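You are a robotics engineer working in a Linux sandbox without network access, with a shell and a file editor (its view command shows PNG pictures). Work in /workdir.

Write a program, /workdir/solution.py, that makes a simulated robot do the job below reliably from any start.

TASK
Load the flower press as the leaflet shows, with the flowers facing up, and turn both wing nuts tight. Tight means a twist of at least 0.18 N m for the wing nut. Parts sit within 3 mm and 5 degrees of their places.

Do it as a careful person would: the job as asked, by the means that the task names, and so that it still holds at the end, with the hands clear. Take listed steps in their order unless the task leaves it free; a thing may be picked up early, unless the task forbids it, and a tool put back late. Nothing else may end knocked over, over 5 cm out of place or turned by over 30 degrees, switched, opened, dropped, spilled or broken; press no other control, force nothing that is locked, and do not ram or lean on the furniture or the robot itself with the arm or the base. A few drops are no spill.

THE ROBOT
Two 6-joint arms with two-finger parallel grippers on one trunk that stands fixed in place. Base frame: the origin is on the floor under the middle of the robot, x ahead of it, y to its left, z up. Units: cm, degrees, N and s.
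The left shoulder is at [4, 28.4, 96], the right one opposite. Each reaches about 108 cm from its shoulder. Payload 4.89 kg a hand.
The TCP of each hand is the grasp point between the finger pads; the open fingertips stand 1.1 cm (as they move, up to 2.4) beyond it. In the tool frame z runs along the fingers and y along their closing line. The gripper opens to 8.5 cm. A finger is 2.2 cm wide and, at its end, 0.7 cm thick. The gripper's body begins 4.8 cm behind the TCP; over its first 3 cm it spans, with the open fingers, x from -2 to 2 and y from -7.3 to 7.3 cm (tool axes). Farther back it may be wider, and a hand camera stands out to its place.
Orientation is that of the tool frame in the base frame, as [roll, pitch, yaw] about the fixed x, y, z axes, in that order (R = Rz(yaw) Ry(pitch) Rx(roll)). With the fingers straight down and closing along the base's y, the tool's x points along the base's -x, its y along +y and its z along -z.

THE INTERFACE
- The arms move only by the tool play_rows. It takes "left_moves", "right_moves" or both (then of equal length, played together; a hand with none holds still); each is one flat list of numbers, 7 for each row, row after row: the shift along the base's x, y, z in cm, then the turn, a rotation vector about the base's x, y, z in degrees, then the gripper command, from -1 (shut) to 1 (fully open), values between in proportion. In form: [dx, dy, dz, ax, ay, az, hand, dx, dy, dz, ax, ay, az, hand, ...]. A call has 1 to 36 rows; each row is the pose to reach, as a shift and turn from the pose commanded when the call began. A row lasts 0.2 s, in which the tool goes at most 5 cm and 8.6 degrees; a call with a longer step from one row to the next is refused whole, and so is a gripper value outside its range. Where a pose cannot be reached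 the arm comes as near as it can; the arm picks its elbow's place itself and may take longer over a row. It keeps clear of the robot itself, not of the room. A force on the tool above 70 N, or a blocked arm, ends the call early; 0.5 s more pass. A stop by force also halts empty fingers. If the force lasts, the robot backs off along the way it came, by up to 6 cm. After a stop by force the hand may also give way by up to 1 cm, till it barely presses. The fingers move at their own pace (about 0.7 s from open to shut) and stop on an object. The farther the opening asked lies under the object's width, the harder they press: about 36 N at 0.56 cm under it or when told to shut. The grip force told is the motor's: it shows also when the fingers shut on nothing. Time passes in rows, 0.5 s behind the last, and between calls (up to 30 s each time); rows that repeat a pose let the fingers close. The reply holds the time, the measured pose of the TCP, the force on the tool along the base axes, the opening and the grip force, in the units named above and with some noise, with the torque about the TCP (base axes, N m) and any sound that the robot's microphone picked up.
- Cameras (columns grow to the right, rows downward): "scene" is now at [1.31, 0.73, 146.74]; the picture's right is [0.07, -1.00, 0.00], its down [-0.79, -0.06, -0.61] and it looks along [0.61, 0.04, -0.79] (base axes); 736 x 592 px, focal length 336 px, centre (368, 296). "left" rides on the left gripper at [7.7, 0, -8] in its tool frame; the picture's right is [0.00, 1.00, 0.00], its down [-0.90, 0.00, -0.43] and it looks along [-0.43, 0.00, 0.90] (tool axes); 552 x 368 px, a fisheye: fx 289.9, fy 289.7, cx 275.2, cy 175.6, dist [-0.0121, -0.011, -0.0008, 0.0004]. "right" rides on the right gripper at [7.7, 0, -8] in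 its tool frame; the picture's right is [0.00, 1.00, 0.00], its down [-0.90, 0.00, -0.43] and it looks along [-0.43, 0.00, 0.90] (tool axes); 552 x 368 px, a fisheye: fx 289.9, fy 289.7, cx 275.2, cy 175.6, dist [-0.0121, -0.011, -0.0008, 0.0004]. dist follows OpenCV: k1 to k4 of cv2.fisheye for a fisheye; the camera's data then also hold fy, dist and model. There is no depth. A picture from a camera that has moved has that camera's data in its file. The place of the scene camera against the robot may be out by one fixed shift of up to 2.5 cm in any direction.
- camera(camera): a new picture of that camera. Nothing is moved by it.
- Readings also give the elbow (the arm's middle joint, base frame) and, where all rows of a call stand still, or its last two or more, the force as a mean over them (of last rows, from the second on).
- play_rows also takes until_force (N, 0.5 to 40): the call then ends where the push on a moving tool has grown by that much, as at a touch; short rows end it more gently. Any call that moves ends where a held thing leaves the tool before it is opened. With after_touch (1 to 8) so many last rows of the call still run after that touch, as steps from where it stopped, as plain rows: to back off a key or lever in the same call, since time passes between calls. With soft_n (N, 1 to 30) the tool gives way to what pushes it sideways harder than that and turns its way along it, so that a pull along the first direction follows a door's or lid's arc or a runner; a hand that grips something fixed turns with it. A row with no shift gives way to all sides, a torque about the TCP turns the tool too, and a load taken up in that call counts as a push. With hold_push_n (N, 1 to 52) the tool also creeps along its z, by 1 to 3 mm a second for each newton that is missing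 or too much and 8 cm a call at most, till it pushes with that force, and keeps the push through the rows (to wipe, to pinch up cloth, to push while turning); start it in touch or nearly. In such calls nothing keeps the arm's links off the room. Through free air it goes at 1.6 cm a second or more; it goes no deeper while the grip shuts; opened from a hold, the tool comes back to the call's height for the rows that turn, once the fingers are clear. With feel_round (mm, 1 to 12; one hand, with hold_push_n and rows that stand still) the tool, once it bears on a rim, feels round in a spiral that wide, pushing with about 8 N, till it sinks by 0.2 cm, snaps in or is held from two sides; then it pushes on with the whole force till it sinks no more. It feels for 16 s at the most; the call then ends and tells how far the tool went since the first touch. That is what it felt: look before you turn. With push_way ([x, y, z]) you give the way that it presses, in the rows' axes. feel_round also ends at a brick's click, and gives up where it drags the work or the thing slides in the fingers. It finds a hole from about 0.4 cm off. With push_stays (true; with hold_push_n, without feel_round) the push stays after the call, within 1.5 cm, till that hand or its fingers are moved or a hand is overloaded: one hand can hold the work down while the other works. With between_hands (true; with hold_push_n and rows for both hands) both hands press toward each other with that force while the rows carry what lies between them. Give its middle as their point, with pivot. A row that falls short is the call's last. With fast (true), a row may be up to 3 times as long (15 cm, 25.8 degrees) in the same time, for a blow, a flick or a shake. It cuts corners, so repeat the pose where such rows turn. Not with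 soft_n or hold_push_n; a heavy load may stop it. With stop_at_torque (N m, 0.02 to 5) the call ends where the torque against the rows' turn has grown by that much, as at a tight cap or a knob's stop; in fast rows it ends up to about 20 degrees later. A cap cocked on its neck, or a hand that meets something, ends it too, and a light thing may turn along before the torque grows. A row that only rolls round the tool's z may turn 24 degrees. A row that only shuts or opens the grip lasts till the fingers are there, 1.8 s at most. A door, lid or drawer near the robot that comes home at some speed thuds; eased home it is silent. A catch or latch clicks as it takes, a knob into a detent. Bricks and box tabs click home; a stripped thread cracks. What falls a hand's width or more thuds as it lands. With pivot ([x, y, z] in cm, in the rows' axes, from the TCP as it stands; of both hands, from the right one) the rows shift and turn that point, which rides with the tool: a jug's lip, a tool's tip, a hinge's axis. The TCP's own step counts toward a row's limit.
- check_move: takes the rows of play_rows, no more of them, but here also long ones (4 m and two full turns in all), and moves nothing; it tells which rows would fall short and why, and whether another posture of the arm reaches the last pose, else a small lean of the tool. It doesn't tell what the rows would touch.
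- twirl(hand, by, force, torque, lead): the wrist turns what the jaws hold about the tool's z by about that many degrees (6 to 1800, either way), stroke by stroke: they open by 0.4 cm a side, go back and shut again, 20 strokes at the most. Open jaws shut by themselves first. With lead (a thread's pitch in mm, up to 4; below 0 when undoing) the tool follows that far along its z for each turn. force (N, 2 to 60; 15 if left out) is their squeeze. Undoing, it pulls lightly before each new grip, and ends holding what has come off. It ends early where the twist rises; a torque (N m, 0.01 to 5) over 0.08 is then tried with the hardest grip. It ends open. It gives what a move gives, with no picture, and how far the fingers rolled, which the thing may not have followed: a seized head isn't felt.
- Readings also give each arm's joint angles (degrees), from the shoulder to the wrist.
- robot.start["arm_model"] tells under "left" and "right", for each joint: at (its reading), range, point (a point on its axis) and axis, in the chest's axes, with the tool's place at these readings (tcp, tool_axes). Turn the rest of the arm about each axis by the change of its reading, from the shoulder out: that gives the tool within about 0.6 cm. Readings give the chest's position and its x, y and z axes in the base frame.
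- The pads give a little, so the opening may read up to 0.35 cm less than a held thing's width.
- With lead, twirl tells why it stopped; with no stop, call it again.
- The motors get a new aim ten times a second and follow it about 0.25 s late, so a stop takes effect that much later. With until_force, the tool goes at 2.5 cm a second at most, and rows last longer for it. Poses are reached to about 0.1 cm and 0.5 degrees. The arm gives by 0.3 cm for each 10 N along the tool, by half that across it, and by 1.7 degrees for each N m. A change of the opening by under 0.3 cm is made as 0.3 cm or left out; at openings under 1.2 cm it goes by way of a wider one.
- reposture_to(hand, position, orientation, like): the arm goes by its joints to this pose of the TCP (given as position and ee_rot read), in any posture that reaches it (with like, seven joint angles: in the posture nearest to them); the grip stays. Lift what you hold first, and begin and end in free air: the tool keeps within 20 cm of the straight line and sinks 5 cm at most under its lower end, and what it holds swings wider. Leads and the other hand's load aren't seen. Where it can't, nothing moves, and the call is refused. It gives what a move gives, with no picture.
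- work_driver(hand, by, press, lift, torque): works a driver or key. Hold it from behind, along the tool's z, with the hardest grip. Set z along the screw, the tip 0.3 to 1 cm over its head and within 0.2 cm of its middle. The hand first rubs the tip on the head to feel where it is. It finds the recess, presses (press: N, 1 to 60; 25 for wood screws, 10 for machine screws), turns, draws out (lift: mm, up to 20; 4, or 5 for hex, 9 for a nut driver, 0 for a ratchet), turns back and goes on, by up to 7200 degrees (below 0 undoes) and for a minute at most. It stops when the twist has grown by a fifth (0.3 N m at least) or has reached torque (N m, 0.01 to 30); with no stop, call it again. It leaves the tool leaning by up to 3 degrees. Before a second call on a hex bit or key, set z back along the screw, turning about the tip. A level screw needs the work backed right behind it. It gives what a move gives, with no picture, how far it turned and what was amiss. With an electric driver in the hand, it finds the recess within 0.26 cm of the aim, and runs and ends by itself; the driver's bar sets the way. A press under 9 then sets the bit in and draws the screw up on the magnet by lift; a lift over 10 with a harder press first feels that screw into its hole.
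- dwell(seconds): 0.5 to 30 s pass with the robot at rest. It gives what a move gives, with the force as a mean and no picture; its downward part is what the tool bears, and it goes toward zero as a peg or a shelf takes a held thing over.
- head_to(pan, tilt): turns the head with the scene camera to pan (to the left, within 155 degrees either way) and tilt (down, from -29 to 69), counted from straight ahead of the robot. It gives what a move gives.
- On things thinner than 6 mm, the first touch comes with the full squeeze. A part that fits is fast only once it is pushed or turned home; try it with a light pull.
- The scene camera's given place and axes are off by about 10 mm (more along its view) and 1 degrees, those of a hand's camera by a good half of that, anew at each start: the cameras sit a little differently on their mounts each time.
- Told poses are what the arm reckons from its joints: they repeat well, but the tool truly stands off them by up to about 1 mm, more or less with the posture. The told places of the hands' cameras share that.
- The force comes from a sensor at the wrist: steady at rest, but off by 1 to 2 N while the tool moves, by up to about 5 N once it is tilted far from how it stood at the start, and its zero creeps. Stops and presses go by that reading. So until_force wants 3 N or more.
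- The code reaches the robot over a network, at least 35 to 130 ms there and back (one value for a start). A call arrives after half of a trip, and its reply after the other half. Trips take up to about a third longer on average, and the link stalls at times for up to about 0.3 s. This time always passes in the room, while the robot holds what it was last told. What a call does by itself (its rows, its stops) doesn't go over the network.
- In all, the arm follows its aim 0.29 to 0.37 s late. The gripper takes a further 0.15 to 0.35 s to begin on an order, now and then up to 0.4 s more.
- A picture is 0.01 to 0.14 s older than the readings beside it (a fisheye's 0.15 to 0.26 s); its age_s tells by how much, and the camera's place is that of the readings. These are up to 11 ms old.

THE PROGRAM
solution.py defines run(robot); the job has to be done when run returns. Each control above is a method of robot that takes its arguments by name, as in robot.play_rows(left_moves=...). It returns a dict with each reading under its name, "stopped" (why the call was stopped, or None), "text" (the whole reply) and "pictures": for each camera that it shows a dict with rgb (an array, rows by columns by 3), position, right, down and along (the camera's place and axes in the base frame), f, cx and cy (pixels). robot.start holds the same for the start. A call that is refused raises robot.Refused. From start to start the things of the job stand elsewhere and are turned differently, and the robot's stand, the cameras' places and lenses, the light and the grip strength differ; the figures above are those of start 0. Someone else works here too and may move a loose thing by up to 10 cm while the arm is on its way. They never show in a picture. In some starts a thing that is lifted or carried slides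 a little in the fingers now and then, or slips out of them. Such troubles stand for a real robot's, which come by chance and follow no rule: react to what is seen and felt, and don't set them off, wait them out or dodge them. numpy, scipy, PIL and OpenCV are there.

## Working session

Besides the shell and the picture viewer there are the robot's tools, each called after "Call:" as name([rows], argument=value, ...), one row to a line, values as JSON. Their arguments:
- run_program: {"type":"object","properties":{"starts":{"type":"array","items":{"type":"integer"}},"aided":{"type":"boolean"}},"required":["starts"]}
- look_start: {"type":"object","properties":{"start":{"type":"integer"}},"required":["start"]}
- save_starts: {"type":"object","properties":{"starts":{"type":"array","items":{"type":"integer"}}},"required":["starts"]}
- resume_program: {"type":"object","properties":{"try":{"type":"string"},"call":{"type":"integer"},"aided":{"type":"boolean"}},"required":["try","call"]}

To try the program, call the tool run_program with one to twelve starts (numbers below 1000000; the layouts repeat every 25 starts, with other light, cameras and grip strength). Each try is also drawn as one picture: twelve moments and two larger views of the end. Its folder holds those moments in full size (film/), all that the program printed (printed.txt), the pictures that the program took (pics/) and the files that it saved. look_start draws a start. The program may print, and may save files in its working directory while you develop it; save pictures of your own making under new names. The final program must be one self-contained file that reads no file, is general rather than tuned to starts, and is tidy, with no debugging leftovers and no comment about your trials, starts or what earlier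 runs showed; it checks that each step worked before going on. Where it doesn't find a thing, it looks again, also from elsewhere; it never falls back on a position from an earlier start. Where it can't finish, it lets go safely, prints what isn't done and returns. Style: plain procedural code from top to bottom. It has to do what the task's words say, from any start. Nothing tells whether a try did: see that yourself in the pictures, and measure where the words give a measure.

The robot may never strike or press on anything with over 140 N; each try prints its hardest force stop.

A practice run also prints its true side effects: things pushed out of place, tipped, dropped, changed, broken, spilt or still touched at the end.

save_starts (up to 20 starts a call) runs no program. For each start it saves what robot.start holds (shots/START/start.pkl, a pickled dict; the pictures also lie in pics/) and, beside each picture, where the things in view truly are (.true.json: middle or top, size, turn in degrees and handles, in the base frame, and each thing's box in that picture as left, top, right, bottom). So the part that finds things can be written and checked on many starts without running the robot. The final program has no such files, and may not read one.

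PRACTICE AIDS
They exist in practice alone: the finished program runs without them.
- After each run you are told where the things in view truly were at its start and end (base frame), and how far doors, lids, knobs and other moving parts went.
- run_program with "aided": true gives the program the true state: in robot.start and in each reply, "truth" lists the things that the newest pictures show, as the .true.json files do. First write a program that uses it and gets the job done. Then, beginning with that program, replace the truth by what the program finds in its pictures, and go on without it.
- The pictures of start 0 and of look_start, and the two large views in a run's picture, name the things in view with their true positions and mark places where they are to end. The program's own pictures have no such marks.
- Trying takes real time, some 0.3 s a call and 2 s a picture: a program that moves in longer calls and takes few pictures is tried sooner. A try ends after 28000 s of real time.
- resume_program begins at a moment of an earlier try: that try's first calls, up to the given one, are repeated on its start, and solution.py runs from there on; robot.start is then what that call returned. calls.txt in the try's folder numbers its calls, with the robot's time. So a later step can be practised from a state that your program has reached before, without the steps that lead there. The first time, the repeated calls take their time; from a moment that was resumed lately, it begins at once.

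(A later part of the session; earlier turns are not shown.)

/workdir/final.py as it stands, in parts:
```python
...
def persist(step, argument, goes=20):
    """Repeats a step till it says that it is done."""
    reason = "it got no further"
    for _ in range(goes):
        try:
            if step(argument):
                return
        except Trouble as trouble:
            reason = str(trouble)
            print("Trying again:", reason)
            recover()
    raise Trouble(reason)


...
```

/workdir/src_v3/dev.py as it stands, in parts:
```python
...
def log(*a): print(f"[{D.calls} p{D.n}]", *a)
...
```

Call:
run_program(starts=[212,213,214,215,216,217,218,219,220,221,222,223], aided=true)

```text
start 212: the program ran to its end; ended at 1029 s after 462 calls; force stops 0; side effects: none; picture: runs/040_start212/film.png
truly, at the start (base frame, cm): press base middle [69.4, 12.8, 78.2], turned -20.0 degrees; pink flower blotter middle [43.4, 20.1, 76.2], turned -45.0 degrees; plain blotter middle [49.3, 26.0, 76.2], turned -45.0 degrees; blue flower blotter middle [86.8, -11.4, 76.2], turned -45.0 degrees; plain blotter middle [37.5, 14.1, 76.2], turned -45.0 degrees; yellow flower blotter middle [55.3, 32.0, 76.3], turned -45.0 degrees; plain blotter middle [92.8, -5.5, 76.3], turned -45.0 degrees; press plate middle [80.9, -17.4, 76.6], turned -45.0 degrees; washer middle [72.5, -20.1, 75.9], turned -45.0 degrees; washer middle [78.1, -25.8, 75.9], turned -45.0 degrees; wing nut middle [69.3, -3.9, 75.8], turned -89.0 degrees; wing nut middle [59.8, 6.0, 75.8], turned -9.0 degrees; stencil wallet middle [77.4, 49.9, 90.7], turned -135.0 degrees; flower pressing board middle [65.1, 4.3, 75.1], turned -45.0 degrees; grey silicone mat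 middle [72.9, 8.9, 74.1], turned -135.0 degrees; cling film box middle [67.8, 60.0, 93.2], turned -135.0 degrees
truly, at the end (base frame, cm): press base middle [69.5, 12.8, 78.2], turned -21.0 degrees; pink flower blotter middle [69.5, 12.8, 77.1], turned -21.0 degrees; plain blotter middle [69.7, 12.8, 77.5], turned -21.0 degrees; blue flower blotter middle [69.6, 12.8, 77.9], turned -21.0 degrees; plain blotter middle [69.6, 12.8, 78.3], turned -21.0 degrees; yellow flower blotter middle [69.4, 12.8, 78.7], turned -21.0 degrees; plain blotter middle [80.5, 4.8, 76.4], turned 10.0 degrees; press plate middle [80.9, -17.4, 76.6], turned -45.0 degrees; washer middle [72.5, -20.1, 75.9], turned -45.0 degrees; washer middle [78.1, -25.8, 75.9], turned -45.0 degrees; wing nut middle [69.3, -4.2, 75.7], turned -88.0 degrees; wing nut middle [60.0, 6.0, 75.7], turned -10.0 degrees; cling film box middle [67.8, 60.0, 93.2], turned -135.0 degrees; transfer tape roll middle [70.2, 72.1, 90.7], turned -135.0 degrees; baking paper roll middle [72.2, 57.4, 88.7], turned -135.0 degrees; grey woven basket middle [74.6, 61.5, 85.8], turned -135.0 degrees
Stopped: the fingers met something on the way to the plain. Not done: loading layer 6 (plain), loading layer 7

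start 213: the program ran to its end; ended at 1546 s after 674 calls; force stops 0; side effects: none; picture: runs/040_start213/film.png
truly, at the start (base frame, cm): press base middle [75.9, 0.8, 78.2], turned 101.0 degrees; pink flower blotter middle [47.0, 16.5, 76.2], turned -45.0 degrees; plain blotter middle [52.9, 22.5, 76.2], turned -45.0 degrees; blue flower blotter middle [90.4, -15.0, 76.2], turned -45.0 degrees; plain blotter middle [41.0, 10.6, 76.2], turned -45.0 degrees; yellow flower blotter middle [58.8, 28.4, 76.3], turned -45.0 degrees; plain blotter middle [96.3, -9.1, 76.3], turned -45.0 degrees; press plate middle [84.4, -20.9, 76.6], turned -45.0 degrees; washer middle [76.0, -23.7, 75.9], turned -45.0 degrees; washer middle [81.7, -29.3, 75.9], turned -45.0 degrees; wing nut middle [68.4, -8.2, 75.7], turned -59.0 degrees; wing nut middle [62.7, -5.9, 75.7], turned -72.0 degrees; flower pressing board middle [68.6, 0.7, 75.1], turned -45.0 degrees; grey silicone mat middle [76.4, 5.4, 74.1], turned -135.0 degrees
truly, at the end (base frame, cm): press base middle [76.3, 1.3, 78.2], turned 99.0 degrees; pink flower blotter middle [76.2, 1.2, 77.0], turned -82.0 degrees; plain blotter middle [76.2, 1.2, 78.2], turned -82.0 degrees; blue flower blotter middle [76.3, 1.2, 77.8], turned -82.0 degrees; plain blotter middle [76.3, 1.3, 77.4], turned -82.0 degrees; yellow flower blotter middle [76.3, 1.2, 78.6], turned -82.0 degrees; plain blotter middle [76.2, 1.3, 79.0], turned -82.0 degrees; press plate middle [76.3, 1.2, 79.8], turned -81.0 degrees; washer middle [75.1, 9.2, 80.5], turned -63.0 degrees; washer middle [77.5, -6.6, 80.5], turned -123.0 degrees; wing nut middle [75.1, 9.2, 81.6], turned 132.0 degrees; wing nut middle [77.4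, -6.6, 81.5], turned 72.0 degrees; cling film box middle [71.4, 56.5, 93.1], turned -135.0 degrees; transfer tape roll middle [73.7, 68.4, 90.6], turned -135.0 degrees; baking paper roll middle [75.8, 53.9, 88.7], turned -135.0 degrees

start 214: the program ran to its end; ended at 1493 s after 642 calls; force stops 0; side effects: none; picture: runs/040_start214/film.png
truly, at the start (base frame, cm): press base middle [66.3, -33.0, 78.2], turned -91.0 degrees; pink flower blotter middle [49.9, -6.5, 76.2], turned -90.0 degrees; plain blotter middle [58.3, -6.5, 76.2], turned -90.0 degrees; blue flower blotter middle [58.3, -59.5, 76.2], turned -90.0 degrees; plain blotter middle [41.5, -6.5, 76.2], turned -90.0 degrees; yellow flower blotter middle [66.7, -6.5, 76.3], turned -90.0 degrees; plain blotter middle [66.7, -59.5, 76.3], turned -90.0 degrees; press plate middle [49.9, -59.5, 76.6], turned -90.0 degrees; washer middle [42.0, -55.5, 75.9], turned -90.0 degrees; washer middle [42.0, -63.5, 75.9], turned -90.0 degrees; wing nut middle [56.5, -41.8, 75.8], turned -171.0 degrees; wing nut middle [55.5, -27.9, 75.8], turned -118.0 degrees; flower pressing board middle [54.0, -33.0, 75.1], turned -90.0 degrees; grey silicone mat middle [62.8, -35.2, 74.1], turned 180.0 degrees; cling film box middle [95.4, 4.5, 93.2], turned -180.0 degrees; stencil wallet middle [95.0, -9.5, 90.7], turned -180.0 degrees
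truly, at the end (base frame, cm): press base middle [65.7, -32.6, 78.2], turned -101.0 degrees; pink flower blotter middle [65.6, -32.5, 77.1], turned -101.0 degrees; plain blotter middle [65.6, -32.5, 78.3], turned -101.0 degrees; blue flower blotter middle [65.6, -32.6, 77.9], turned -101.0 degrees; plain blotter middle [65.7, -32.5, 77.5], turned -101.0 degrees; yellow flower blotter middle [65.6, -32.5, 78.6], turned -101.0 degrees; plain blotter middle [65.6, -32.5, 79.0], turned -101.0 degrees; press plate middle [65.6, -32.5, 79.8], turned -101.0 degrees; washer middle [67.2, -24.8, 80.5], turned 72.0 degrees; washer middle [64.2, -40.5, 80.5], turned 175.0 degrees; wing nut middle [67.2, -24.8, 81.6], turned -127.0 degrees; wing nut middle [64.1, -40.5, 81.6], turned -143.0 degrees

start 215: the program ran to its end; ended at 1499 s after 656 calls; force stops 0; side effects: none; picture: runs/040_start215/film.png
truly, at the start (base frame, cm): press base middle [64.9, 14.1, 78.2], turned 57.0 degrees; pink flower blotter middle [43.4, 20.1, 76.2], turned -45.0 degrees; plain blotter middle [49.3, 26.0, 76.2], turned -45.0 degrees; blue flower blotter middle [86.8, -11.4, 76.2], turned -45.0 degrees; plain blotter middle [37.5, 14.1, 76.2], turned -45.0 degrees; yellow flower blotter middle [55.3, 32.0, 76.3], turned -45.0 degrees; plain blotter middle [92.8, -5.5, 76.3], turned -45.0 degrees; press plate middle [80.9, -17.4, 76.6], turned -45.0 degrees; washer middle [72.5, -20.1, 75.9], turned -45.0 degrees; washer middle [78.1, -25.8, 75.9], turned -45.0 degrees; wing nut middle [65.8, -0.7, 75.8], turned 59.0 degrees; wing nut middle [64.8, -7.0, 75.7], turned -99.0 degrees; flower pressing board middle [65.1, 4.3, 75.1], turned -45.0 degrees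; grey silicone mat middle [72.9, 8.9, 74.1], turned -135.0 degrees; stencil wallet middle [77.4, 49.9, 90.7], turned -135.0 degrees; flower press leaflet middle [91.5, 19.4, 87.4], turned -45.0 degrees
truly, at the end (base frame, cm): press base middle [65.1, 14.3, 78.2], turned 56.0 degrees; pink flower blotter middle [65.0, 14.3, 77.0], turned -125.0 degrees; plain blotter middle [65.0, 14.2, 78.2], turned -124.0 degrees; blue flower blotter middle [65.0, 14.3, 77.8], turned -124.0 degrees; plain blotter middle [65.1, 14.3, 77.4], turned -124.0 degrees; yellow flower blotter middle [65.1, 14.3, 78.6], turned -125.0 degrees; plain blotter middle [65.1, 14.4, 79.0], turned -124.0 degrees; press plate middle [65.0, 14.2, 79.8], turned -125.0 degrees; wing nut middle [69.6, 20.9, 81.6], turned 97.0 degrees; wing nut middle [60.5, 7.7, 81.5], turned 92.0 degrees; cling film box middle [67.8, 60.1, 93.1], turned -135.0 degrees; transfer tape roll middle [70.1, 72.0, 90.6], turned -135.0 degrees; baking paper roll middle [72.2, 57.4, 88.7], turned -135.0 degrees; grey woven basket middle [74.5, 61.4, 85.8], turned -135.0 degrees; stencil wallet middle [77.6, 50.1, 90.6], turned -135.0 degrees

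start 216: the program ran to its end; ended at 1514 s after 670 calls; force stops 0; side effects: none; picture: runs/040_start216/film.png
truly, at the start (base frame, cm): press base middle [54.7, -32.6, 78.2], turned -14.0 degrees; pink flower blotter middle [44.9, -11.5, 76.2], turned -90.0 degrees; plain blotter middle [53.3, -11.5, 76.2], turned -90.0 degrees; blue flower blotter middle [53.3, -64.5, 76.2], turned -90.0 degrees; plain blotter middle [36.5, -11.5, 76.2], turned -90.0 degrees; yellow flower blotter middle [61.7, -11.5, 76.3], turned -90.0 degrees; plain blotter middle [61.7, -64.5, 76.3], turned -90.0 degrees; press plate middle [44.9, -64.5, 76.6], turned -90.0 degrees; washer middle [37.0, -60.5, 75.9], turned -90.0 degrees; washer middle [37.0, -68.5, 75.9], turned -90.0 degrees; wing nut middle [51.2, -42.7, 75.8], turned -163.0 degrees; wing nut middle [43.9, -44.6, 75.7], turned -128.0 degrees; cling film box middle [90.4, -0.5, 93.2], turned -180.0 degrees; stencil wallet middle [90.0, -14.5, 90.7], turned -180.0 degrees; baking paper roll middle [91.5, -5.5, 88.8], turned -180.0 degrees; large blue mat middle [40.5, -91.0, 74.0], turned 174.0 degrees
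truly, at the end (base frame, cm): press base middle [55.1, -32.3, 78.2], turned -17.0 degrees; pink flower blotter middle [55.3, -32.3, 77.0], turned -17.0 degrees; plain blotter middle [55.3, -32.3, 77.4], turned -17.0 degrees; blue flower blotter middle [55.3, -32.3, 77.8], turned -17.0 degrees; plain blotter middle [55.3, -32.3, 78.2], turned -17.0 degrees; yellow flower blotter middle [55.3, -32.3, 78.6], turned -17.0 degrees; plain blotter middle [55.2, -32.3, 79.0], turned -17.0 degrees; press plate middle [55.3, -32.3, 79.8], turned -17.0 degrees; washer middle [47.5, -30.0, 80.5], turned 7.0 degrees; washer middle [62.8, -34.6, 80.5], turned -125.0 degrees; wing nut middle [47.5, -30.0, 81.5], turned -79.0 degrees; wing nut middle [62.8, -34.6, 81.6], turned 97.0 degrees

start 217: the program ran to its end; ended at 1376 s after 602 calls; force stops 0; side effects: none; picture: runs/040_start217/film.png
truly, at the start (base frame, cm): press base middle [50.2, -33.5, 78.2], turned 36.0 degrees; pink flower blotter middle [39.9, -11.5, 76.2], turned -90.0 degrees; plain blotter middle [48.3, -11.5, 76.2], turned -90.0 degrees; blue flower blotter middle [48.3, -64.5, 76.2], turned -90.0 degrees; plain blotter middle [31.5, -11.5, 76.2], turned -90.0 degrees; yellow flower blotter middle [56.7, -11.5, 76.3], turned -90.0 degrees; plain blotter middle [56.7, -64.5, 76.3], turned -90.0 degrees; press plate middle [39.9, -64.5, 76.6], turned -90.0 degrees; washer middle [32.0, -60.5, 75.9], turned -90.0 degrees; washer middle [32.0, -68.5, 75.9], turned -90.0 degrees; wing nut middle [36.5, -33.0, 75.9], turned -90.0 degrees; wing nut middle [42.5, -46.1, 75.8], turned 39.0 degrees; flower pressing board middle [44.0, -38.0, 75.1], turned -90.0 degrees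; grey silicone mat middle [52.8, -40.2, 74.1], turned 180.0 degrees; stencil wallet middle [85.0, -14.5, 90.7], turned -180.0 degrees; flower press leaflet middle [73.5, -46.0, 87.4], turned -90.0 degrees
truly, at the end (base frame, cm): press base middle [50.7, -33.7, 78.2], turned 30.0 degrees; pink flower blotter middle [50.7, -33.8, 77.0], turned -150.0 degrees; plain blotter middle [50.7, -33.7, 77.4], turned -150.0 degrees; blue flower blotter middle [50.7, -33.7, 77.8], turned -150.0 degrees; plain blotter middle [50.7, -33.8, 79.0], turned -150.0 degrees; yellow flower blotter middle [50.8, -33.8, 78.6], turned -150.0 degrees; plain blotter middle [50.7, -33.7, 78.2], turned -150.0 degrees; press plate middle [50.8, -33.7, 79.8], turned -150.0 degrees; washer middle [57.6, -29.7, 80.5], turned -176.0 degrees; washer middle [43.8, -37.7, 80.5], turned -170.0 degrees; wing nut middle [43.8, -37.7, 81.5], turned 166.0 degrees; wing nut middle [57.6, -29.7, 81.6], turned -132.0 degrees

start 218: the program ran to its end; ended at 1738 s after 796 calls; force stops 0; side effects: fp washer0 on the floor; picture: runs/040_start218/film.png
truly, at the start (base frame, cm): press base middle [49.0, -38.0, 78.2], turned -90.0 degrees; pink flower blotter middle [39.9, -11.5, 76.2], turned -90.0 degrees; plain blotter middle [48.3, -11.5, 76.2], turned -90.0 degrees; blue flower blotter middle [48.3, -64.5, 76.2], turned -90.0 degrees; plain blotter middle [31.5, -11.5, 76.2], turned -90.0 degrees; yellow flower blotter middle [56.7, -11.5, 76.3], turned -90.0 degrees; plain blotter middle [56.7, -64.5, 76.3], turned -90.0 degrees; press plate middle [39.9, -64.5, 76.6], turned -90.0 degrees; washer middle [32.0, -60.5, 75.9], turned -90.0 degrees; washer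 middle [32.0, -68.5, 75.9], turned -90.0 degrees; wing nut middle [35.8, -39.1, 75.7], turned -2.0 degrees; wing nut middle [40.5, -33.6, 75.8], turned 28.0 degrees; cling film box middle [85.4, -0.5, 93.2], turned 180.0 degrees; stencil wallet middle [85.0, -14.5, 90.7], turned 180.0 degrees; baking paper roll middle [86.5, -5.5, 88.8], turned 180.0 degrees; flower press leaflet middle [73.5, -46.0, 87.4], turned -90.0 degrees
truly, at the end (base frame, cm): press base middle [48.9, -38.0, 78.2], turned -90.0 degrees; pink flower blotter middle [49.0, -38.0, 77.0], turned -90.0 degrees; plain blotter middle [48.9, -38.0, 77.4], turned -90.0 degrees; blue flower blotter middle [48.9, -38.1, 77.8], turned -90.0 degrees; plain blotter middle [48.9, -38.0, 79.0], turned -90.0 degrees; yellow flower blotter middle [48.9, -38.0, 78.6], turned -90.0 degrees; plain blotter middle [48.8, -38.0, 78.2], turned -90.0 degrees; press plate middle [48.9, -38.1, 79.8], turned -90.0 degrees; washer middle [-12.8, -67.2, 0.4], turned 47.0 degrees; washer middle [48.9, -30.1, 80.5], turned -68.0 degrees; wing nut middle [35.6, -39.1, 75.7], turned -2.0 degrees; wing nut middle [40.2, -33.8, 75.7], turned 28.0 degrees
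Stopped: no loose washer is in sight. Not done: fitting a washer, starting a nut, running a nut down, starting

start 219: the program ran to its end; ended at 1328 s after 569 calls; force stops 0; side effects: none; picture: runs/040_start219/film.png
truly, at the start (base frame, cm): press base middle [51.9, -39.2, 78.2], turned 142.0 degrees; pink flower blotter middle [39.9, -6.5, 76.2], turned -90.0 degrees; plain blotter middle [48.3, -6.5, 76.2], turned -90.0 degrees; blue flower blotter middle [48.3, -59.5, 76.2], turned -90.0 degrees; plain blotter middle [31.5, -6.5, 76.2], turned -90.0 degrees; yellow flower blotter middle [56.7, -6.5, 76.3], turned -90.0 degrees; plain blotter middle [56.7, -59.5, 76.3], turned -90.0 degrees; press plate middle [39.9, -59.5, 76.6], turned -90.0 degrees; washer middle [32.0, -55.5, 75.9], turned -90.0 degrees; washer middle [32.0, -63.5, 75.9], turned -90.0 degrees; wing nut middle [35.9, -31.4, 75.7], turned -177.0 degrees; wing nut middle [42.1, -25.7, 75.8], turned -45.0 degrees; grey silicone mat middle [52.8, -35.2, 74.1], turned 180.0 degrees; flower pressing board middle [44.0, -33.0, 75.1], turned -90.0 degrees; flower press leaflet middle [73.5, -41.0, 87.4], turned -90.0 degrees; cling film box middle [85.4, 4.5, 93.2], turned -180.0 degrees
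truly, at the end (base frame, cm): press base middle [52.4, -38.8, 78.2], turned 137.0 degrees; pink flower blotter middle [52.4, -38.9, 77.0], turned -43.0 degrees; plain blotter middle [52.4, -38.9, 78.2], turned -43.0 degrees; blue flower blotter middle [52.4, -38.9, 77.8], turned -43.0 degrees; plain blotter middle [52.5, -38.8, 77.4], turned -43.0 degrees; yellow flower blotter middle [52.4, -38.9, 78.6], turned -43.0 degrees; plain blotter middle [52.4, -38.9, 79.0], turned -43.0 degrees; press plate middle [52.4, -38.9, 79.8], turned -43.0 degrees; washer middle [46.6, -33.2, 80.5], turned -20.0 degrees; washer middle [58.2, -44.2, 80.5], turned 164.0 degrees; wing nut middle [58.2, -44.2, 81.6], turned -160.0 degrees; wing nut middle [46.5, -33.3, 81.5], turned -145.0 degrees

start 220: the program ran to its end; ended at 1483 s after 615 calls; force stops 0; side effects: none; picture: runs/040_start220/film.png
truly, at the start (base frame, cm): press base middle [68.6, 7.8, 78.2], turned -45.0 degrees; pink flower blotter middle [43.4, 20.1, 76.2], turned -45.0 degrees; plain blotter middle [49.3, 26.0, 76.2], turned -45.0 degrees; blue flower blotter middle [86.8, -11.4, 76.2], turned -45.0 degrees; plain blotter middle [37.5, 14.2, 76.2], turned -45.0 degrees; yellow flower blotter middle [55.3, 32.0, 76.3], turned -45.0 degrees; plain blotter middle [92.8, -5.5, 76.3], turned -45.0 degrees; press plate middle [80.9, -17.4, 76.6], turned -45.0 degrees; washer middle [72.5, -20.1, 75.9], turned -45.0 degrees; washer middle [78.1, -25.8, 75.9], turned -45.0 degrees; wing nut middle [56.2, 2.5, 75.9], turned -45.0 degrees; wing nut middle [61.9, 0.1, 75.7], turned 136.0 degrees; flower pressing board middle [65.1, 4.3, 75.1], turned -45.0 degrees; grey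 silicone mat middle [72.9, 8.9, 74.1], turned -135.0 degrees; stencil wallet middle [77.4, 49.9, 90.7], turned -135.0 degrees; large blue mat middle [96.5, -39.2, 74.0], turned -141.0 degrees
truly, at the end (base frame, cm): press base middle [68.9, 8.3, 78.2], turned -48.0 degrees; pink flower blotter middle [69.0, 8.2, 77.0], turned -49.0 degrees; plain blotter middle [68.9, 8.3, 77.4], turned -49.0 degrees; blue flower blotter middle [69.0, 8.3, 77.8], turned -49.0 degrees; plain blotter middle [68.9, 8.2, 78.2], turned -49.0 degrees; yellow flower blotter middle [68.9, 8.3, 78.6], turned -49.0 degrees; plain blotter middle [68.9, 8.4, 79.0], turned -48.0 degrees; press plate middle [69.0, 8.3, 79.8], turned -48.0 degrees; washer middle [74.2, 2.3, 80.5], turned 8.0 degrees; washer middle [63.5, 14.2, 80.5], turned 180.0 degrees; wing nut middle [74.2, 2.3, 81.6], turned -26.0 degrees; wing nut middle [63.5, 14.3, 81.6], turned 75.0 degrees; cling film box middle [67.8, 60.1, 93.1], turned -135.0 degrees; transfer tape roll middle [70.1, 72.0, 90.6], turned -135.0 degrees; baking paper roll middle [72.2, 57.4, 88.7], turned -135.0 degrees; grey woven basket middle [74.5, 61.4, 85.8], turned -135.0 degrees

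start 221: the program ran to its end; ended at 1627 s after 689 calls; force stops 0; side effects: none; picture: runs/040_start221/film.png
truly, at the start (base frame, cm): press base middle [64.2, 12.3, 78.2], turned -137.0 degrees; pink flower blotter middle [46.9, 16.6, 76.2], turned -45.0 degrees; plain blotter middle [52.9, 22.5, 76.2], turned -45.0 degrees; blue flower blotter middle [90.4, -15.0, 76.2], turned -45.0 degrees; plain blotter middle [41.0, 10.6, 76.2], turned -45.0 degrees; yellow flower blotter middle [58.8, 28.4, 76.3], turned -45.0 degrees; plain blotter middle [96.3, -9.0, 76.3], turned -45.0 degrees; press plate middle [84.4, -20.9, 76.6], turned -45.0 degrees; washer middle [76.0, -23.7, 75.9], turned -45.0 degrees; washer middle [81.7, -29.3, 75.9], turned -45.0 degrees; wing nut middle [69.7, -6.4, 75.7], turned -1.0 degrees; wing nut middle [67.1, 0.4, 75.8], turned -118.0 degrees; stencil wallet middle [81.0, 46.4, 90.7], turned -135.0 degrees; cling film box middle [71.3, 56.5, 93.2], turned -135.0 degrees; baking paper roll middle [75.7, 53.8, 88.8], turned -135.0 degrees; flower press leaflet middle [95.1, 15.9, 87.4], turned -45.0 degrees
truly, at the end (base frame, cm): press base middle [64.3, 12.6, 78.2], turned -140.0 degrees; pink flower blotter middle [64.4, 12.6, 77.0], turned 40.0 degrees; plain blotter middle [64.4, 12.5, 77.4], turned 40.0 degrees; blue flower blotter middle [64.4, 12.6, 77.8], turned 40.0 degrees; plain blotter middle [64.3, 12.6, 78.2], turned 40.0 degrees; yellow flower blotter middle [64.3, 12.6, 78.6], turned 40.0 degrees; plain blotter middle [64.3, 12.6, 79.0], turned 40.0 degrees; press plate middle [64.4, 12.6, 79.8], turned 40.0 degrees; washer middle [58.2, 7.4, 80.5], turned -76.0 degrees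; washer middle [70.5, 17.6, 80.5], turned -22.0 degrees; wing nut middle [70.5, 17.7, 81.6], turned 91.0 degrees; wing nut middle [58.2, 7.5, 81.5], turned 83.0 degrees; cling film box middle [71.4, 56.5, 93.1], turned -135.0 degrees; transfer tape roll middle [73.6, 68.4, 90.6], turned -135.0 degrees; baking paper roll middle [75.8, 53.9, 88.7], turned -135.0 degrees

start 222: the program ran to its end; ended at 2752 s after 1152 calls; force stops 0; side effects: none; picture: runs/040_start222/film.png
truly, at the start (base frame, cm): press base middle [81.7, 1.1, 78.2], turned 124.0 degrees; pink flower blotter middle [50.5, 13.0, 76.2], turned -45.0 degrees; plain blotter middle [56.4, 19.0, 76.2], turned -45.0 degrees; blue flower blotter middle [93.9, -18.5, 76.2], turned -45.0 degrees; plain blotter middle [44.5, 7.1, 76.2], turned -45.0 degrees; yellow flower blotter middle [62.4, 24.9, 76.3], turned -45.0 degrees; plain blotter middle [99.8, -12.6, 76.3], turned -45.0 degrees; press plate middle [88.0, -24.5, 76.6], turned -45.0 degrees; washer middle [79.6, -27.2, 75.9], turned -45.0 degrees; washer middle [85.2, -32.9, 75.9], turned -45.0 degrees; wing nut middle [74.8, -9.4, 75.8], turned -98.0 degrees; wing nut middle [68.5, 2.6, 75.8], turned 131.0 degrees; flower pressing board middle [72.1, -2.8, 75.1], turned -45.0 degrees; grey silicone mat middle [80.0, 1.9, 74.1], turned -135.0 degrees; stencil wallet middle [84.5, 42.8, 90.7], turned -135.0 degrees
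truly, at the end (base frame, cm): press base middle [81.6, 1.1, 78.2], turned 125.0 degrees; pink flower blotter middle [81.6, 1.1, 77.1], turned -55.0 degrees; plain blotter middle [81.7, 1.1, 78.2], turned -55.0 degrees; blue flower blotter middle [81.7, 1.0, 77.8], turned -55.0 degrees; plain blotter middle [81.6, 1.1, 77.5], turned -55.0 degrees; yellow flower blotter middle [81.7, 1.1, 78.6], turned -55.0 degrees; plain blotter middle [81.6, 1.0, 79.0], turned -55.0 degrees; press plate middle [81.7, 1.1, 79.8], turned -55.0 degrees; washer middle [77.1, 7.6, 80.5], turned -138.0 degrees; washer middle [86.1, -5.5, 80.5], turned 16.0 degrees; wing nut middle [78.3, -5.7, 75.6], turned -54.0 degrees; wing nut middle [77.0, 7.6, 81.6], turned 118.0 degrees; cling film box middle [74.9, 53.0, 93.1], turned -135.0 degrees; transfer tape roll middle [77.3, 65.0, 90.7], turned -135.0 degrees
Stopped: the nut is out of reach. Not done: starting a nut, running a nut down, tightening a nut, tightening a

start 223: the program ran to its end; ended at 1465 s after 654 calls; force stops 0; side effects: none; picture: runs/040_start223/film.png
truly, at the start (base frame, cm): press base middle [59.0, -33.0, 78.2], turned -90.0 degrees; pink flower blotter middle [49.9, -6.5, 76.2], turned -90.0 degrees; plain blotter middle [58.3, -6.5, 76.2], turned -90.0 degrees; blue flower blotter middle [58.3, -59.5, 76.2], turned -90.0 degrees; plain blotter middle [41.5, -6.5, 76.2], turned -90.0 degrees; yellow flower blotter middle [66.7, -6.5, 76.3], turned -90.0 degrees; plain blotter middle [66.7, -59.5, 76.3], turned -90.0 degrees; press plate middle [49.9, -59.5, 76.6], turned -90.0 degrees; washer middle [42.0, -55.5, 75.9], turned -90.0 degrees; washer middle [42.0, -63.5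, 75.9], turned -90.0 degrees; wing nut middle [49.3, -36.5, 75.7], turned -110.0 degrees; wing nut middle [52.5, -30.7, 75.8], turned -71.0 degrees; large blue mat middle [45.5, -86.0, 74.0], turned 174.0 degrees; flower pressing board middle [54.0, -33.0, 75.1], turned -90.0 degrees; large blue mat middle [73.0, -76.3, 74.0], turned 177.0 degrees
truly, at the end (base frame, cm): press base middle [59.2, -33.2, 78.2], turned -91.0 degrees; pink flower blotter middle [59.1, -33.1, 77.0], turned -91.0 degrees; plain blotter middle [59.2, -33.2, 78.2], turned -91.0 degrees; blue flower blotter middle [59.2, -33.2, 77.8], turned -91.0 degrees; plain blotter middle [59.1, -33.1, 77.4], turned -91.0 degrees; yellow flower blotter middle [59.2, -33.2, 78.6], turned -91.0 degrees; plain blotter middle [59.2, -33.2, 79.0], turned -91.0 degrees; press plate middle [59.1, -33.3, 79.8], turned -91.0 degrees; washer middle [59.3, -25.3, 80.5], turned -59.0 degrees; washer middle [50.1, -37.8, 76.0], turned -139.0 degrees; wing nut middle [49.2, -36.8, 75.7], turned -111.0 degrees; wing nut middle [52.4, -30.5, 75.7], turned -71.0 degrees
Stopped: no loose washer is in sight. Not done: fitting a washer, starting a nut, running a nut down, starting
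```

```bash
cd /workdir; for s in 212 213 214 215 216 217 218 219 220 221 222 223; do echo "== $s $(tail -1 runs/040_start$s/log.txt)"; grep -E "Trying|DROP|STOP|NOTE" runs/040_start$s/log.txt | sed 's/^\[[0-9]* p[0-9]*\] //' | cut -c1-75 | sed 's/Trying again: /!/; s/DROP \([a-z]*\) \([0-9.]*\).*/DROP \1 \2/' | grep -v "on purpose" | uniq -c | awk '{$1=$1};1' | tr '\n' ';' | cut -c1-900; echo; done
```

```text
== 212 [462 p79] real time 2152 cpu 106
1 DROP plain 0.61;1 DROP plain 0.62;5 !the fingers met something on the way to the plain;2 !the fingers did not get hold of the plain;1 !the fingers met something on the way to the plain;1 !the fingers did not get hold of the plain;3 !the fingers met something on the way to the plain;1 !the fingers did not get hold of the plain;3 !the fingers met something on the way to the plain;1 !the fingers did not get hold of the plain;2 !the fingers met something on the way to the plain;

== 213 [674 p95] real time 4224 cpu 97
1 DROP plain 0.9;1 NOTE heard: thud;1 STOP stopped in row 6 (left hand): the held thing left the tool; the comman;1 !stopped in row 6 (left hand): the held thing left the tool; t;1 DROP plain 0.39;1 STOP stopped in row 10 (right hand): the held thing left the tool; the comm;1 !stopped in row 10 (right hand): the held thing left the tool;;1 DROP washer 0.23;1 NOTE heard: thud;1 STOP stopped in row 2 (left hand): it sank and bears again, or is held from;1 DROP washer 0.12;1 NOTE heard: thud;1 STOP stopped in row 4 (right hand): the held thing left the tool; the comma;1 !stopped in row 4 (right hand): the held thing left the tool;;1 !the fingers did not get hold of the washer;1 STOP stopped in row 3 (right hand): the held thing left the tool; the comma;1 STOP stopped in row 2 (right hand): it sank and bears again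, or is held fro;

== 214 [642 p98] real time 4015 cpu 90
1 DROP plain 0.07;1 DROP washer 0.37;1 NOTE heard: thud;1 STOP stopped in row 4 (right hand): the held thing left the tool; the comma;1 !stopped in row 4 (right hand): the held thing left the tool;;1 STOP stopped in row 3 (right hand): the held thing left the tool; the comma;1 STOP stopped in row 4 (right hand): the held thing left the tool; the comma;1 !stopped in row 4 (right hand): the held thing left the tool;;2 STOP stopped in row 2 (right hand): it sank and bears again, or is held fro;1 STOP stopped in row 3 (right hand): the held thing left the tool; the comma;1 !stopped in row 3 (right hand): the held thing left the tool;;

== 215 [656 p98] real time 4073 cpu 101
1 DROP plate 0.22;1 DROP washer 0.48;1 DROP washer 0.39;1 NOTE heard: thud;1 !the fingers slid over the washer;1 STOP stopped in row 3 (right hand): the held thing left the tool; the comma;1 !stopped in row 3 (right hand): the held thing left the tool;;1 STOP stopped in row 4 (right hand): the held thing left the tool; the comma;1 !stopped in row 4 (right hand): the held thing left the tool;;1 STOP stopped in row 3 (right hand): the held thing left the tool; the comma;1 STOP stopped in row 4 (right hand): the held thing left the tool; the comma;1 !stopped in row 4 (right hand): the held thing left the tool;;1 !the fingers slid over the washer;1 !the fingers did not get hold of the wings;

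== 216 [670 p99] real time 4408 cpu 101
1 DROP plain 0.77;1 DROP washer 0.21;1 DROP washer 0.63;1 NOTE heard: thud;1 STOP stopped in row 4 (right hand): the held thing left the tool; the comma;1 !stopped in row 4 (right hand): the held thing left the tool;;1 !the fingers slid over the washer;1 DROP nut 0.58;1 !there is no place to put the nut down;

== 217 [602 p89] real time 3820 cpu 97
1 STOP stopped in row 10 (right hand): the held thing left the tool; the comm;1 !stopped in row 10 (right hand): the held thing left the tool;;1 STOP stopped in row 12 (right hand): the held thing left the tool; the comm;1 !stopped in row 12 (right hand): the held thing left the tool;;1 DROP washer 0.47;1 NOTE heard: thud;1 STOP stopped in row 4 (right hand): the held thing left the tool; the comma;1 !stopped in row 4 (right hand): the held thing left the tool;;1 DROP washer 0.22;1 NOTE heard: thud;1 STOP stopped in row 4 (right hand): the held thing left the tool; the comma;1 !stopped in row 4 (right hand): the held thing left the tool;;1 STOP stopped in row 2 (right hand): the held thing left the tool; the comma;1 STOP stopped in row 2 (right hand): it sank and bears again, or is held fro;

== 218 [796 p226] real time 2629 cpu 123
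1 DROP pink 0.19;1 !the fingers did not get hold of the pink;1 STOP stopped in row 5 (right hand): the held thing left the tool; the comma;1 !stopped in row 5 (right hand): the held thing left the tool;;1 DROP yellow 1.0;1 STOP stopped in row 8 (right hand): the held thing left the tool; the comma;1 !stopped in row 8 (right hand): the held thing left the tool;;1 STOP stopped in row 6 (right hand): the held thing left the tool; the comma;1 !stopped in row 6 (right hand): the held thing left the tool;;1 DROP washer 0.06;3 !the fingers met something on the way to the washer;1 NOTE heard: thud;1 !the fingers did not get hold of the washer;20 !no loose washer is in sight;

== 219 [569 p81] real time 4086 cpu 83
1 DROP washer 0.22;1 STOP stopped in row 3 (right hand): the held thing left the tool; the comma;1 !stopped in row 3 (right hand): the held thing left the tool;;

== 220 [615 p88] real time 4119 cpu 97
1 DROP pink 0.03;1 DROP washer 1.0;1 STOP stopped in row 2 (right hand): it sank and bears again, or is held fro;1 DROP washer 0.53;1 DROP nut 0.41;

== 221 [689 p99] real time 4364 cpu 123
1 DROP plain 0.9;1 DROP plain 0.39;1 DROP washer 0.23;1 DROP washer 0.12;1 STOP stopped in row 4 (right hand): the held thing left the tool; the comma;1 !stopped in row 4 (right hand): the held thing left the tool;;1 !the fingers slid over the washer;1 STOP stopped in row 4 (right hand): the held thing left the tool; the comma;1 !stopped in row 4 (right hand): the held thing left the tool;;1 STOP stopped in row 4 (right hand): the held thing left the tool; the comma;1 !stopped in row 4 (right hand): the held thing left the tool;;1 !the fingers slid over the washer;1 STOP stopped in row 2 (left hand): it sank and bears again, or is held from;

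== 222 [1152 p317] real time 4695 cpu 168
1 DROP plain 0.11;1 STOP stopped in row 5 (right hand): the held thing left the tool; the comma;1 !stopped in row 5 (right hand): the held thing left the tool;;1 !the left arm has no way there;1 STOP stopped in row 3 (left hand): the held thing left the tool; the comman;1 !stopped in row 3 (left hand): the held thing left the tool; t;1 DROP washer 0.02;1 !the fingers slid over the washer;1 STOP stopped in row 4 (right hand): the held thing left the tool; the comma;1 !stopped in row 4 (right hand): the held thing left the tool;;1 STOP stopped in row 8 (right hand): the held thing left the tool; the comma;1 !stopped in row 8 (right hand): the held thing left the tool;;1 STOP stopped in row 4 (right hand): the held thing left the tool; the comma;1 !stopped in row 4 (right hand): the held thing left the tool;;1 DROP nut 0.09;2 !there is no place to put the nut down;21 !the nut is out of reac

== 223 [654 p206] real time 2551 cpu 111
1 DROP washer 0.96;1 !the fingers slid over the washer;1 STOP stopped in row 4 (right hand): the held thing left the tool; the comma;1 !stopped in row 4 (right hand): the held thing left the tool;;1 STOP stopped in row 3 (right hand): the held thing left the tool; the comma;1 STOP stopped in row 4 (right hand): the held thing left the tool; the comma;1 !stopped in row 4 (right hand): the held thing left the tool;;1 STOP stopped in row 2 (right hand): the held thing left the tool; the comma;1 !the fingers slid over the washer;1 STOP stopped in row 4 (right hand): the held thing left the tool; the comma;1 !stopped in row 4 (right hand): the held thing left the tool;;1 STOP stopped in row 3 (right hand): the held thing left the tool; the comma;1 STOP stopped in row 2 (right hand): it sank and bears again, or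 is held fro;1 DROP washer 0.89;18 !no loose washer is in sight;
```

```bash
cd /workdir; cat > lg.sh <<'EOF'
#!/bin/bash
# lg.sh run start from to : compact log
awk "/$3/{p=1} p{print} /$4/{if(p)exit}" runs/$1_start$2/log.txt | grep -v "fit_base\|recover recovered\|Trying again: stopped\|find_small" | sed 's/; the commanded pose is now the measured one//; s/stopped in row/row/' | cut -c1-${5:-165}
EOF
chmod +x lg.sh; ./lg.sh 040 215 "load_layer plate -> True" "fit_washer 1 -> True"; echo; ./lg.sh 040 223 "load_layer plate -> True" "no loose"
```

```text
[203 p50] load_layer plate -> True at 496.5
[210 p53] sight_washer right True [72.46, -20.18, 75.79] y0.00 t0.0 T[72.5, -20.1, 75.9] y-45.0 t0
[216 p53] take right washer w2.03 f27.4 tilt 35 q[10.0, 61.0, 0.0, 44.0, 70.0, 97.0, -10.0]
[217 p53] DROP washer 0.48 [68.77, -3.67, 82.83] y-20.70 t3.5
Trying again: dropped on purpose
[228 p56] sight_washer right True [68.82, -3.66, 75.05] y0.00 t0.0 T[68.8, -3.7, 75.1] y-89.0 t0
[235 p56] take right washer w2.03 f27.6 tilt 45 q[13.0, 66.0, 0.0, 39.0, 65.0, 66.0, 26.0]
[237 p57] check_grip washer d[-0.01, -0.0, -0.0] [0.0, -0.0, 0.0] world [68.84, 11.5, 83.43] y-33.50 t44.8 T[68.8, 11.5, 83.4] y-106.0 t45
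[242 p57] thread_washer done T[69.3, 20.8, 80.5] y-129.0 t0
[246 p59] sight_washer right True [69.24, 20.75, 80.4] y0.00 t0.0 T[69.3, 20.8, 80.5] y-129.0 t0
[246 p59] fit_washer -1 -> True at 584.3
[251 p61] sight_washer right True [78.13, -25.8, 75.75] y0.00 t0.0 T[78.1, -25.8, 75.9] y-45.0 t0
[257 p61] take right washer w2.03 f27.8 tilt 35 q[-2.0, 64.0, 0.0, 38.0, 69.0, 78.0, 18.0]
[258 p61] DROP washer 0.39 [72.76, -9.72, 84.11] y-50.92 t3.9
[259 p61] NOTE heard: thud
Trying again: dropped on purpose
[269 p64] sight_washer right True [72.71, -9.79, 75.06] y0.00 t0.0 T[72.7, -9.8, 75.1] y-73.0 t0
Trying again: the fingers slid over the washer
[284 p66] sight_washer right False [72.71, -9.79, 75.06] y-22.57 t0.0 T[77.3, -2.0, 75.1] y-73.0 t0
[284 p66] fit_washer 1 -> False at 664.8
[290 p69] sight_washer right True [77.28, -1.99, 75.07] y0.00 t0.0 T[77.3, -2.0, 75.1] y-73.0 t0
[295 p69] STOP row 3 (right hand): the held thing left the tool
[303 p71] sight_washer right True [76.99, -1.18, 75.03] y0.00 t0.0 T[77.0, -1.2, 75.1] y-66.0 t0
[308 p71] STOP row 4 (right hand): the held thing left the tool
[309 p71] STOP row 3 (right hand): the held thing left the tool
[313 p73] sight_washer right True [76.97, -1.19, 75.03] y0.00 t0.0 T[77.0, -1.2, 75.1] y-69.0 t0
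[318 p73] STOP row 4 (right hand): the held thing left the tool
[325 p75] sight_washer right True [77.03, -1.12, 75.14] y0.00 t0.0 T[77.1, -1.1, 75.1] y-66.0 t0
Trying again: the fingers slid over the washer
[338 p77] sight_washer right True [77.4, -2.0, 75.05] y0.00 t0.0 T[77.4, -2.0, 75.1] y-70.0 t0
[347 p77] take right washer w2.03 f27.2 tilt 45 q[32.0, 60.0, 0.0, 61.0, 126.0, 135.0, -97.0]
[349 p78] check_grip washer d[0.0, -0.0, 0.0] [-0.0, 0.0, -0.0] world [60.87, 16.77, 83.35] y147.30 t45.1 T[61.0, 16.8, 83.4] y-56.0 t45
[355 p78] thread_washer done T[60.5, 7.4, 80.5] y129.0 t0
[359 p80] sight_washer right True [60.46, 7.4, 80.34] y0.00 t0.0 T[60.5, 7.4, 80.5] y129.0 t0
[359 p80] fit_washer 1 -> True at 833.9

[187 p48] load_layer plate -> True at 436.8
[193 p51] sight_washer right True [42.0, -55.47, 75.75] y0.00 t0.0 T[42.0, -55.5, 75.9] y-90.0 t0
[199 p51] take right washer w2.04 f32.4 tilt 35 q[-36.0, 22.0, 0.0, 115.0, 103.0, 98.0, -11.0]
[200 p51] DROP washer 0.96 [58.33, -33.6, 84.8] y-90.56 t5.6
Trying again: dropped on purpose
[211 p54] sight_washer right True [58.31, -33.55, 80.35] y0.00 t0.0 T[58.3, -33.6, 80.5] y-158.0 t0
Trying again: the fingers slid over the washer
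[225 p56] sight_washer right True [58.13, -33.25, 80.42] y0.00 t0.0 T[58.2, -33.3, 80.5] y-158.0 t0
[230 p56] STOP row 4 (right hand): the held thing left the tool
[231 p56] STOP row 3 (right hand): the held thing left the tool
[235 p58] sight_washer right True [58.07, -33.39, 80.35] y0.00 t0.0 T[58.1, -33.4, 80.5] y-160.0 t0
[240 p58] STOP row 4 (right hand): the held thing left the tool
[241 p58] STOP row 2 (right hand): the held thing left the tool
[246 p60] sight_washer right True [58.05, -33.35, 80.39] y0.00 t0.0 T[58.1, -33.4, 80.5] y-155.0 t0
Trying again: the fingers slid over the washer
[258 p62] sight_washer right True [57.79, -34.07, 80.35] y0.00 t0.0 T[57.8, -34.1, 80.5] y-157.0 t0
[264 p62] STOP row 4 (right hand): the held thing left the tool
[265 p62] STOP row 3 (right hand): the held thing left the tool
[270 p64] sight_washer right True [57.8, -34.1, 80.4] y0.00 t0.0 T[57.8, -34.1, 80.5] y-159.0 t0
[277 p64] take right washer w2.04 f32.3 tilt 45 q[8.0, 35.0, 0.0, 89.0, 89.0, 120.0, -35.0]
[279 p65] check_grip washer d[-0.03, 0.02, -0.03] [0.0, -0.0, 0.0] world [63.89, -32.92, 83.32] y0.40 t45.2 T[63.8, -32.9, 83.3] y141.0 t45
[284 p65] STOP row 2 (right hand): it sank and bears again, or is held from two sides
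[286 p65] thread_washer done T[59.3, -25.3, 80.5] y-59.0 t0
[290 p67] sight_washer right True [59.28, -25.23, 80.39] y0.00 t0.0 T[59.3, -25.3, 80.5] y-59.0 t0
[290 p67] fit_washer -1 -> True at 682.3
[294 p69] sight_washer right True [41.98, -63.46, 75.77] y0.00 t0.0 T[42.0, -63.5, 75.9] y-90.0 t0
[300 p69] take right washer w2.04 f33.0 tilt 35 q[-54.0, 24.0, 0.0, 113.0, 102.0, 82.0, 11.0]
[301 p69] DROP washer 0.89 [56.37, -36.24, 85.53] y-21.39 t5.4
Trying again: dropped on purpose
Trying again: no loose washer is in sight
```

```bash
cd /workdir; ./lg.sh 040 218 "load_layer plate -> True" "no loose"; echo;  ./lg.sh 040 212 "load_layer yellow -> True" "Stopped" 150 | head -24; echo; ./lg.sh 040 222 "DROP nut" "Stopped" 170 | head -40
```

```text
[315 p66] load_layer plate -> True at 695.6
[321 p69] sight_washer right True [31.97, -60.5, 75.81] y0.00 t0.0 T[32.0, -60.5, 75.9] y-90.0 t0
[328 p69] take right washer w2.05 f20.4 tilt 35 q[-48.0, 16.0, 0.0, 126.0, 109.0, 105.0, -22.0]
[329 p69] DROP washer 0.06 [32.62, -59.12, 83.24] y-21.48 t7.9
Trying again: dropped on purpose
[340 p72] sight_washer right True [32.53, -58.85, 75.01] y0.00 t0.0 T[32.5, -58.9, 75.1] y-73.0 t0
Trying again: the fingers met something on the way to the washer
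[352 p74] sight_washer right True [32.53, -58.84, 75.03] y0.00 t0.0 T[32.5, -58.9, 75.1] y-73.0 t0
Trying again: the fingers met something on the way to the washer
[363 p76] sight_washer right True [32.54, -58.85, 75.01] y0.00 t0.0 T[32.5, -58.9, 75.1] y-73.0 t0
Trying again: the fingers met something on the way to the washer
[377 p78] sight_washer right True [32.52, -58.85, 75.07] y0.00 t0.0 T[32.5, -58.9, 75.1] y-73.0 t0
[383 p78] NOTE heard: thud
Trying again: the fingers did not get hold of the washer
[390 p80] sight_washer right False [32.52, -58.85, 75.07] y22.48 t0.0 T[32.0, -68.5, 75.9] y-90.0 t0
[390 p80] fit_washer -1 -> False at 845.5
[396 p83] sight_washer right True [31.95, -68.51, 75.8] y0.00 t0.0 T[32.0, -68.5, 75.9] y-90.0 t0
[405 p83] take right washer w2.05 f20.7 tilt 35 q[-55.0, 20.0, 0.0, 119.0, 109.0, 108.0, -27.0]
[407 p84] check_grip washer d[0.02, -0.0, 0.02] [0.0, 0.0, 0.0] world [53.57, -38.0, 83.66] y-0.51 t34.9 T[53.6, -38.0, 83.7] y-71.0 t35
[412 p84] thread_washer done T[48.9, -30.1, 80.5] y-68.0 t0
[416 p86] sight_washer right True [48.88, -30.07, 80.44] y0.00 t0.0 T[48.9, -30.1, 80.5] y-68.0 t0
[416 p86] fit_washer -1 -> True at 895.5
Trying again: no loose washer is in sight

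[251 p58] load_layer yellow -> True at 609.4
[253 p59] sight_card left plain True [92.84, -5.63, 76.03] y-45.51 t0.0 T[92.8, -5.5, 76.3] y-45.0 t0
[259 p59] take left plain w5.4 f23.7 tilt 16 q[18.0, 70.0, 0.0, 33.0, 117.0, 83.0, -26.0]
[260 p59] DROP plain 0.62 [81.46, 7.02, 85.54] y1.14 t3.3
Trying again: dropped on purpose
[267 p60] spot_card plain True [80.54, 4.74, 76.1] y6.80 t27.5 T[80.5, 4.7, 76.4] y8.0 t26
[271 p61] sight_card right plain True [80.53, 4.76, 76.2] y7.34 t27.0 T[80.5, 4.7, 76.4] y8.0 t26
Trying again: the fingers met something on the way to the plain
[281 p62] sight_card right plain True [80.54, 4.74, 76.11] y7.43 t26.4 T[80.5, 4.7, 76.4] y8.0 t26
Trying again: the fingers met something on the way to the plain
[290 p63] sight_card right plain True [80.57, 4.75, 76.16] y7.46 t26.9 T[80.5, 4.7, 76.4] y8.0 t26
Trying again: the fingers met something on the way to the plain
[299 p64] sight_card right plain True [80.51, 4.74, 76.11] y7.53 t26.3 T[80.5, 4.7, 76.4] y8.0 t26
Trying again: the fingers met something on the way to the plain
[309 p65] sight_card right plain True [80.56, 4.72, 76.17] y7.54 t26.7 T[80.5, 4.7, 76.4] y8.0 t26
Trying again: the fingers met something on the way to the plain
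[321 p66] sight_card right plain True [80.52, 4.69, 76.12] y7.58 t26.5 T[80.5, 4.6, 76.4] y8.0 t26
Trying again: the fingers did not get hold of the plain
[332 p67] sight_card right plain True [80.55, 4.78, 76.18] y8.10 t26.6 T[80.5, 4.7, 76.4] y8.0 t26
Trying again: the fingers did not get hold of the plain
[343 p68] sight_card right plain True [80.49, 4.83, 76.15] y8.56 t27.1 T[80.5, 4.8, 76.4] y9.0 t27
Trying again: the fingers met something on the way to the plain
[352 p69] sight_card right plain True [80.5, 4.85, 76.12] y8.60 t27.0 T[80.5, 4.8, 76.4] y9.0 t27
Trying again: the fingers did not get hold of the plain

[420 p85] DROP nut 0.09 [76.67, -8.57, 81.78] y-87.26 t88.5
Trying again: dropped on purpose
[434 p89] nut_pose [75.72, -6.17, 75.71] y-127.44 t80.5 mid[74.99, -5.6, 75.56] roll 1 q0.88 T[75.0, -5.5, 75.6] y-128.0 t121
[434 p89] plan_standing inf None
[434 p89] plan_shifting 0.3 right
[440 p89] take right nut w0.95 f16.1 tilt 0 q[18.0, 47.0, 0.0, 73.0, 121.0, 90.0, -152.0]
Trying again: there is no place to put the nut down
[455 p93] nut_pose [78.16, -8.39, 76.08] y40.26 t60.6 mid[78.69, -9.01, 75.62] roll -1 q0.92 T[78.7, -9.0, 75.6] y-140.0 t121
[455 p93] plan_standing inf None
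[455 p93] plan_shifting 1.0 right
[461 p93] take right nut w1.01 f16.9 tilt 0 q[14.0, 50.0, 0.0, 68.0, 118.0, 90.0, -86.0]
Trying again: there is no place to put the nut down
[475 p97] nut_pose [77.64, -6.25, 76.15] y126.25 t57.8 mid[78.28, -5.78, 75.65] roll 0 q0.93 T[78.3, -5.7, 75.6] y-54.0 t120
[475 p97] plan_standing inf None
[475 p97] plan_shifting inf left
Trying again: the nut is out of reach
[487 p101] nut_pose [67.9, 1.8, 75.71] y130.81 t89.9 mid[68.62, 2.42, 75.71] roll 16 q0.95 T[68.6, 2.5, 75.7] y131.0 t90
[487 p101] plan_standing 3.0 right goal [68.0, -11.17, 75.24] y180.00 t22.0
[494 p101] take right nut w0.95 f16.5 tilt 16 q[25.0, 58.0, 0.0, 50.0, 92.0, 84.0, 134.0]
[499 p101] start_nut -1 -> False at 1218.5
[506 p104] nut_pose [67.94, -11.28, 74.98] y0.47 t0.0 mid[67.94, -11.28, 75.92] roll 0 q0.94 T[68.0, -11.2, 75.9] y-180.0 t0
[506 p104] plan_threading (np.float64(0.3724585021632527), 'right', 22.5)
[513 p104] take right nut w1.4 f17.3 tilt 0 q[15.0, 39.0, 0.0, 89.0, 128.0, 90.0, -8.0]
[516 p105] nut_in_hand q0.53
[516 p105] check_grip nut d[0.0, 0.0, 0.0] [0.0, 0.0, 0.0] world [78.49, -1.14, 83.04] y-167.40 t0.0 T[78.5, -1.1, 84.0] y12.0 t0
[521 p105] upward_force -1.4 z84.44 nut [77.03, 7.57, 81.77] y92.70 t0.4
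[527 p105] upward_force -3.9 z83.83 nut [77.04, 7.54, 81.16] y-92.50 t0.2
[530 p105] start_nut -1 -> True at 1286.0
[534 p105] turn_nut -1 False turned 343 T0.01 w0.32 [77.01, 7.59, 84.46] T[77.0, 7.6, 82.0] y-70.0 t0 T[81.6, 1.1, 78.2] y125.0 t0
[541 p105] turn_nut -1 False turned 522 T0.02 w0.32 [77.02, 7.58, 84.43] T[77.0, 7.6, 82.0] y110.0 t0 T[81.6, 1.1, 78.2] y125.0 t0
[548 p105] turn_nut -1 False turned 702 T0.03 w0.32 [77.01, 7.6, 84.4] T[77.0, 7.6, 81.9] y-70.0 t0 T[81.6, 1.1, 78.2] y125.0 t0
[555 p105] turn_nut -1 False turned 882 T0.03 w0.32 [77.0, 7.58, 84.33] T[77.0, 7.6, 81.9] y110.0 t0 T[81.6, 1.1, 78.2] y125.0 t0
[562 p105] turn_nut -1 False turned 1062 T0.02 w0.32 [77.0, 7.62, 84.26] T[77.0, 7.6, 81.8] y-70.0 t0 T[81.6, 1.1, 78.2] y125.0 t0
[569 p105] turn_nut -1 False turned 1243 T0.0 w0.32 [76.99, 7.57, 84.2] T[77.0, 7.6, 81.8] y110.0 t0 T[81.6, 1.1, 78.2] y125.0 t0
[576 p105] turn_nut -1 False turned 1422 T-0.01 w0.32 [76.98, 7.58, 84.17] T[77.0, 7.6, 81.7] y-70.0 t0 T[81.6, 1.1, 78.2] y125.0 t0
[583 p105] turn_nut -1 False turned 1603 T0.0 w0.32 [77.01, 7.57, 84.12] T[77.0, 7.6, 81.7] y110.0 t0 T[81.6, 1.1, 78.2] y125.0 t0
[590 p105] turn_nut -1 False turned 1783 T0.01 w0.32 [77.03, 7.63, 84.06] T[77.0, 7.7, 81.6] y-70.0 t0 T[81.6, 1.1, 78.2] y125.0 t0
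[597 p105] turn_nut -1 True turned 1955 T-0.15 w0.32 [77.01, 7.62, 84.01] T[77.0, 7.6, 81.6] y118.0 t0 T[81.6, 1.1, 78.2] y125.0 t0
[599 p105] run_down -1 -> True at 1446.1
[606 p108] nut_pose [77.64, -6.22, 76.08] y125.81 t58.5 mid[78.28, -5.75, 75.59] roll 0 q0.93 T[78.3, -5.7, 75.6] y-54.0 t120
```

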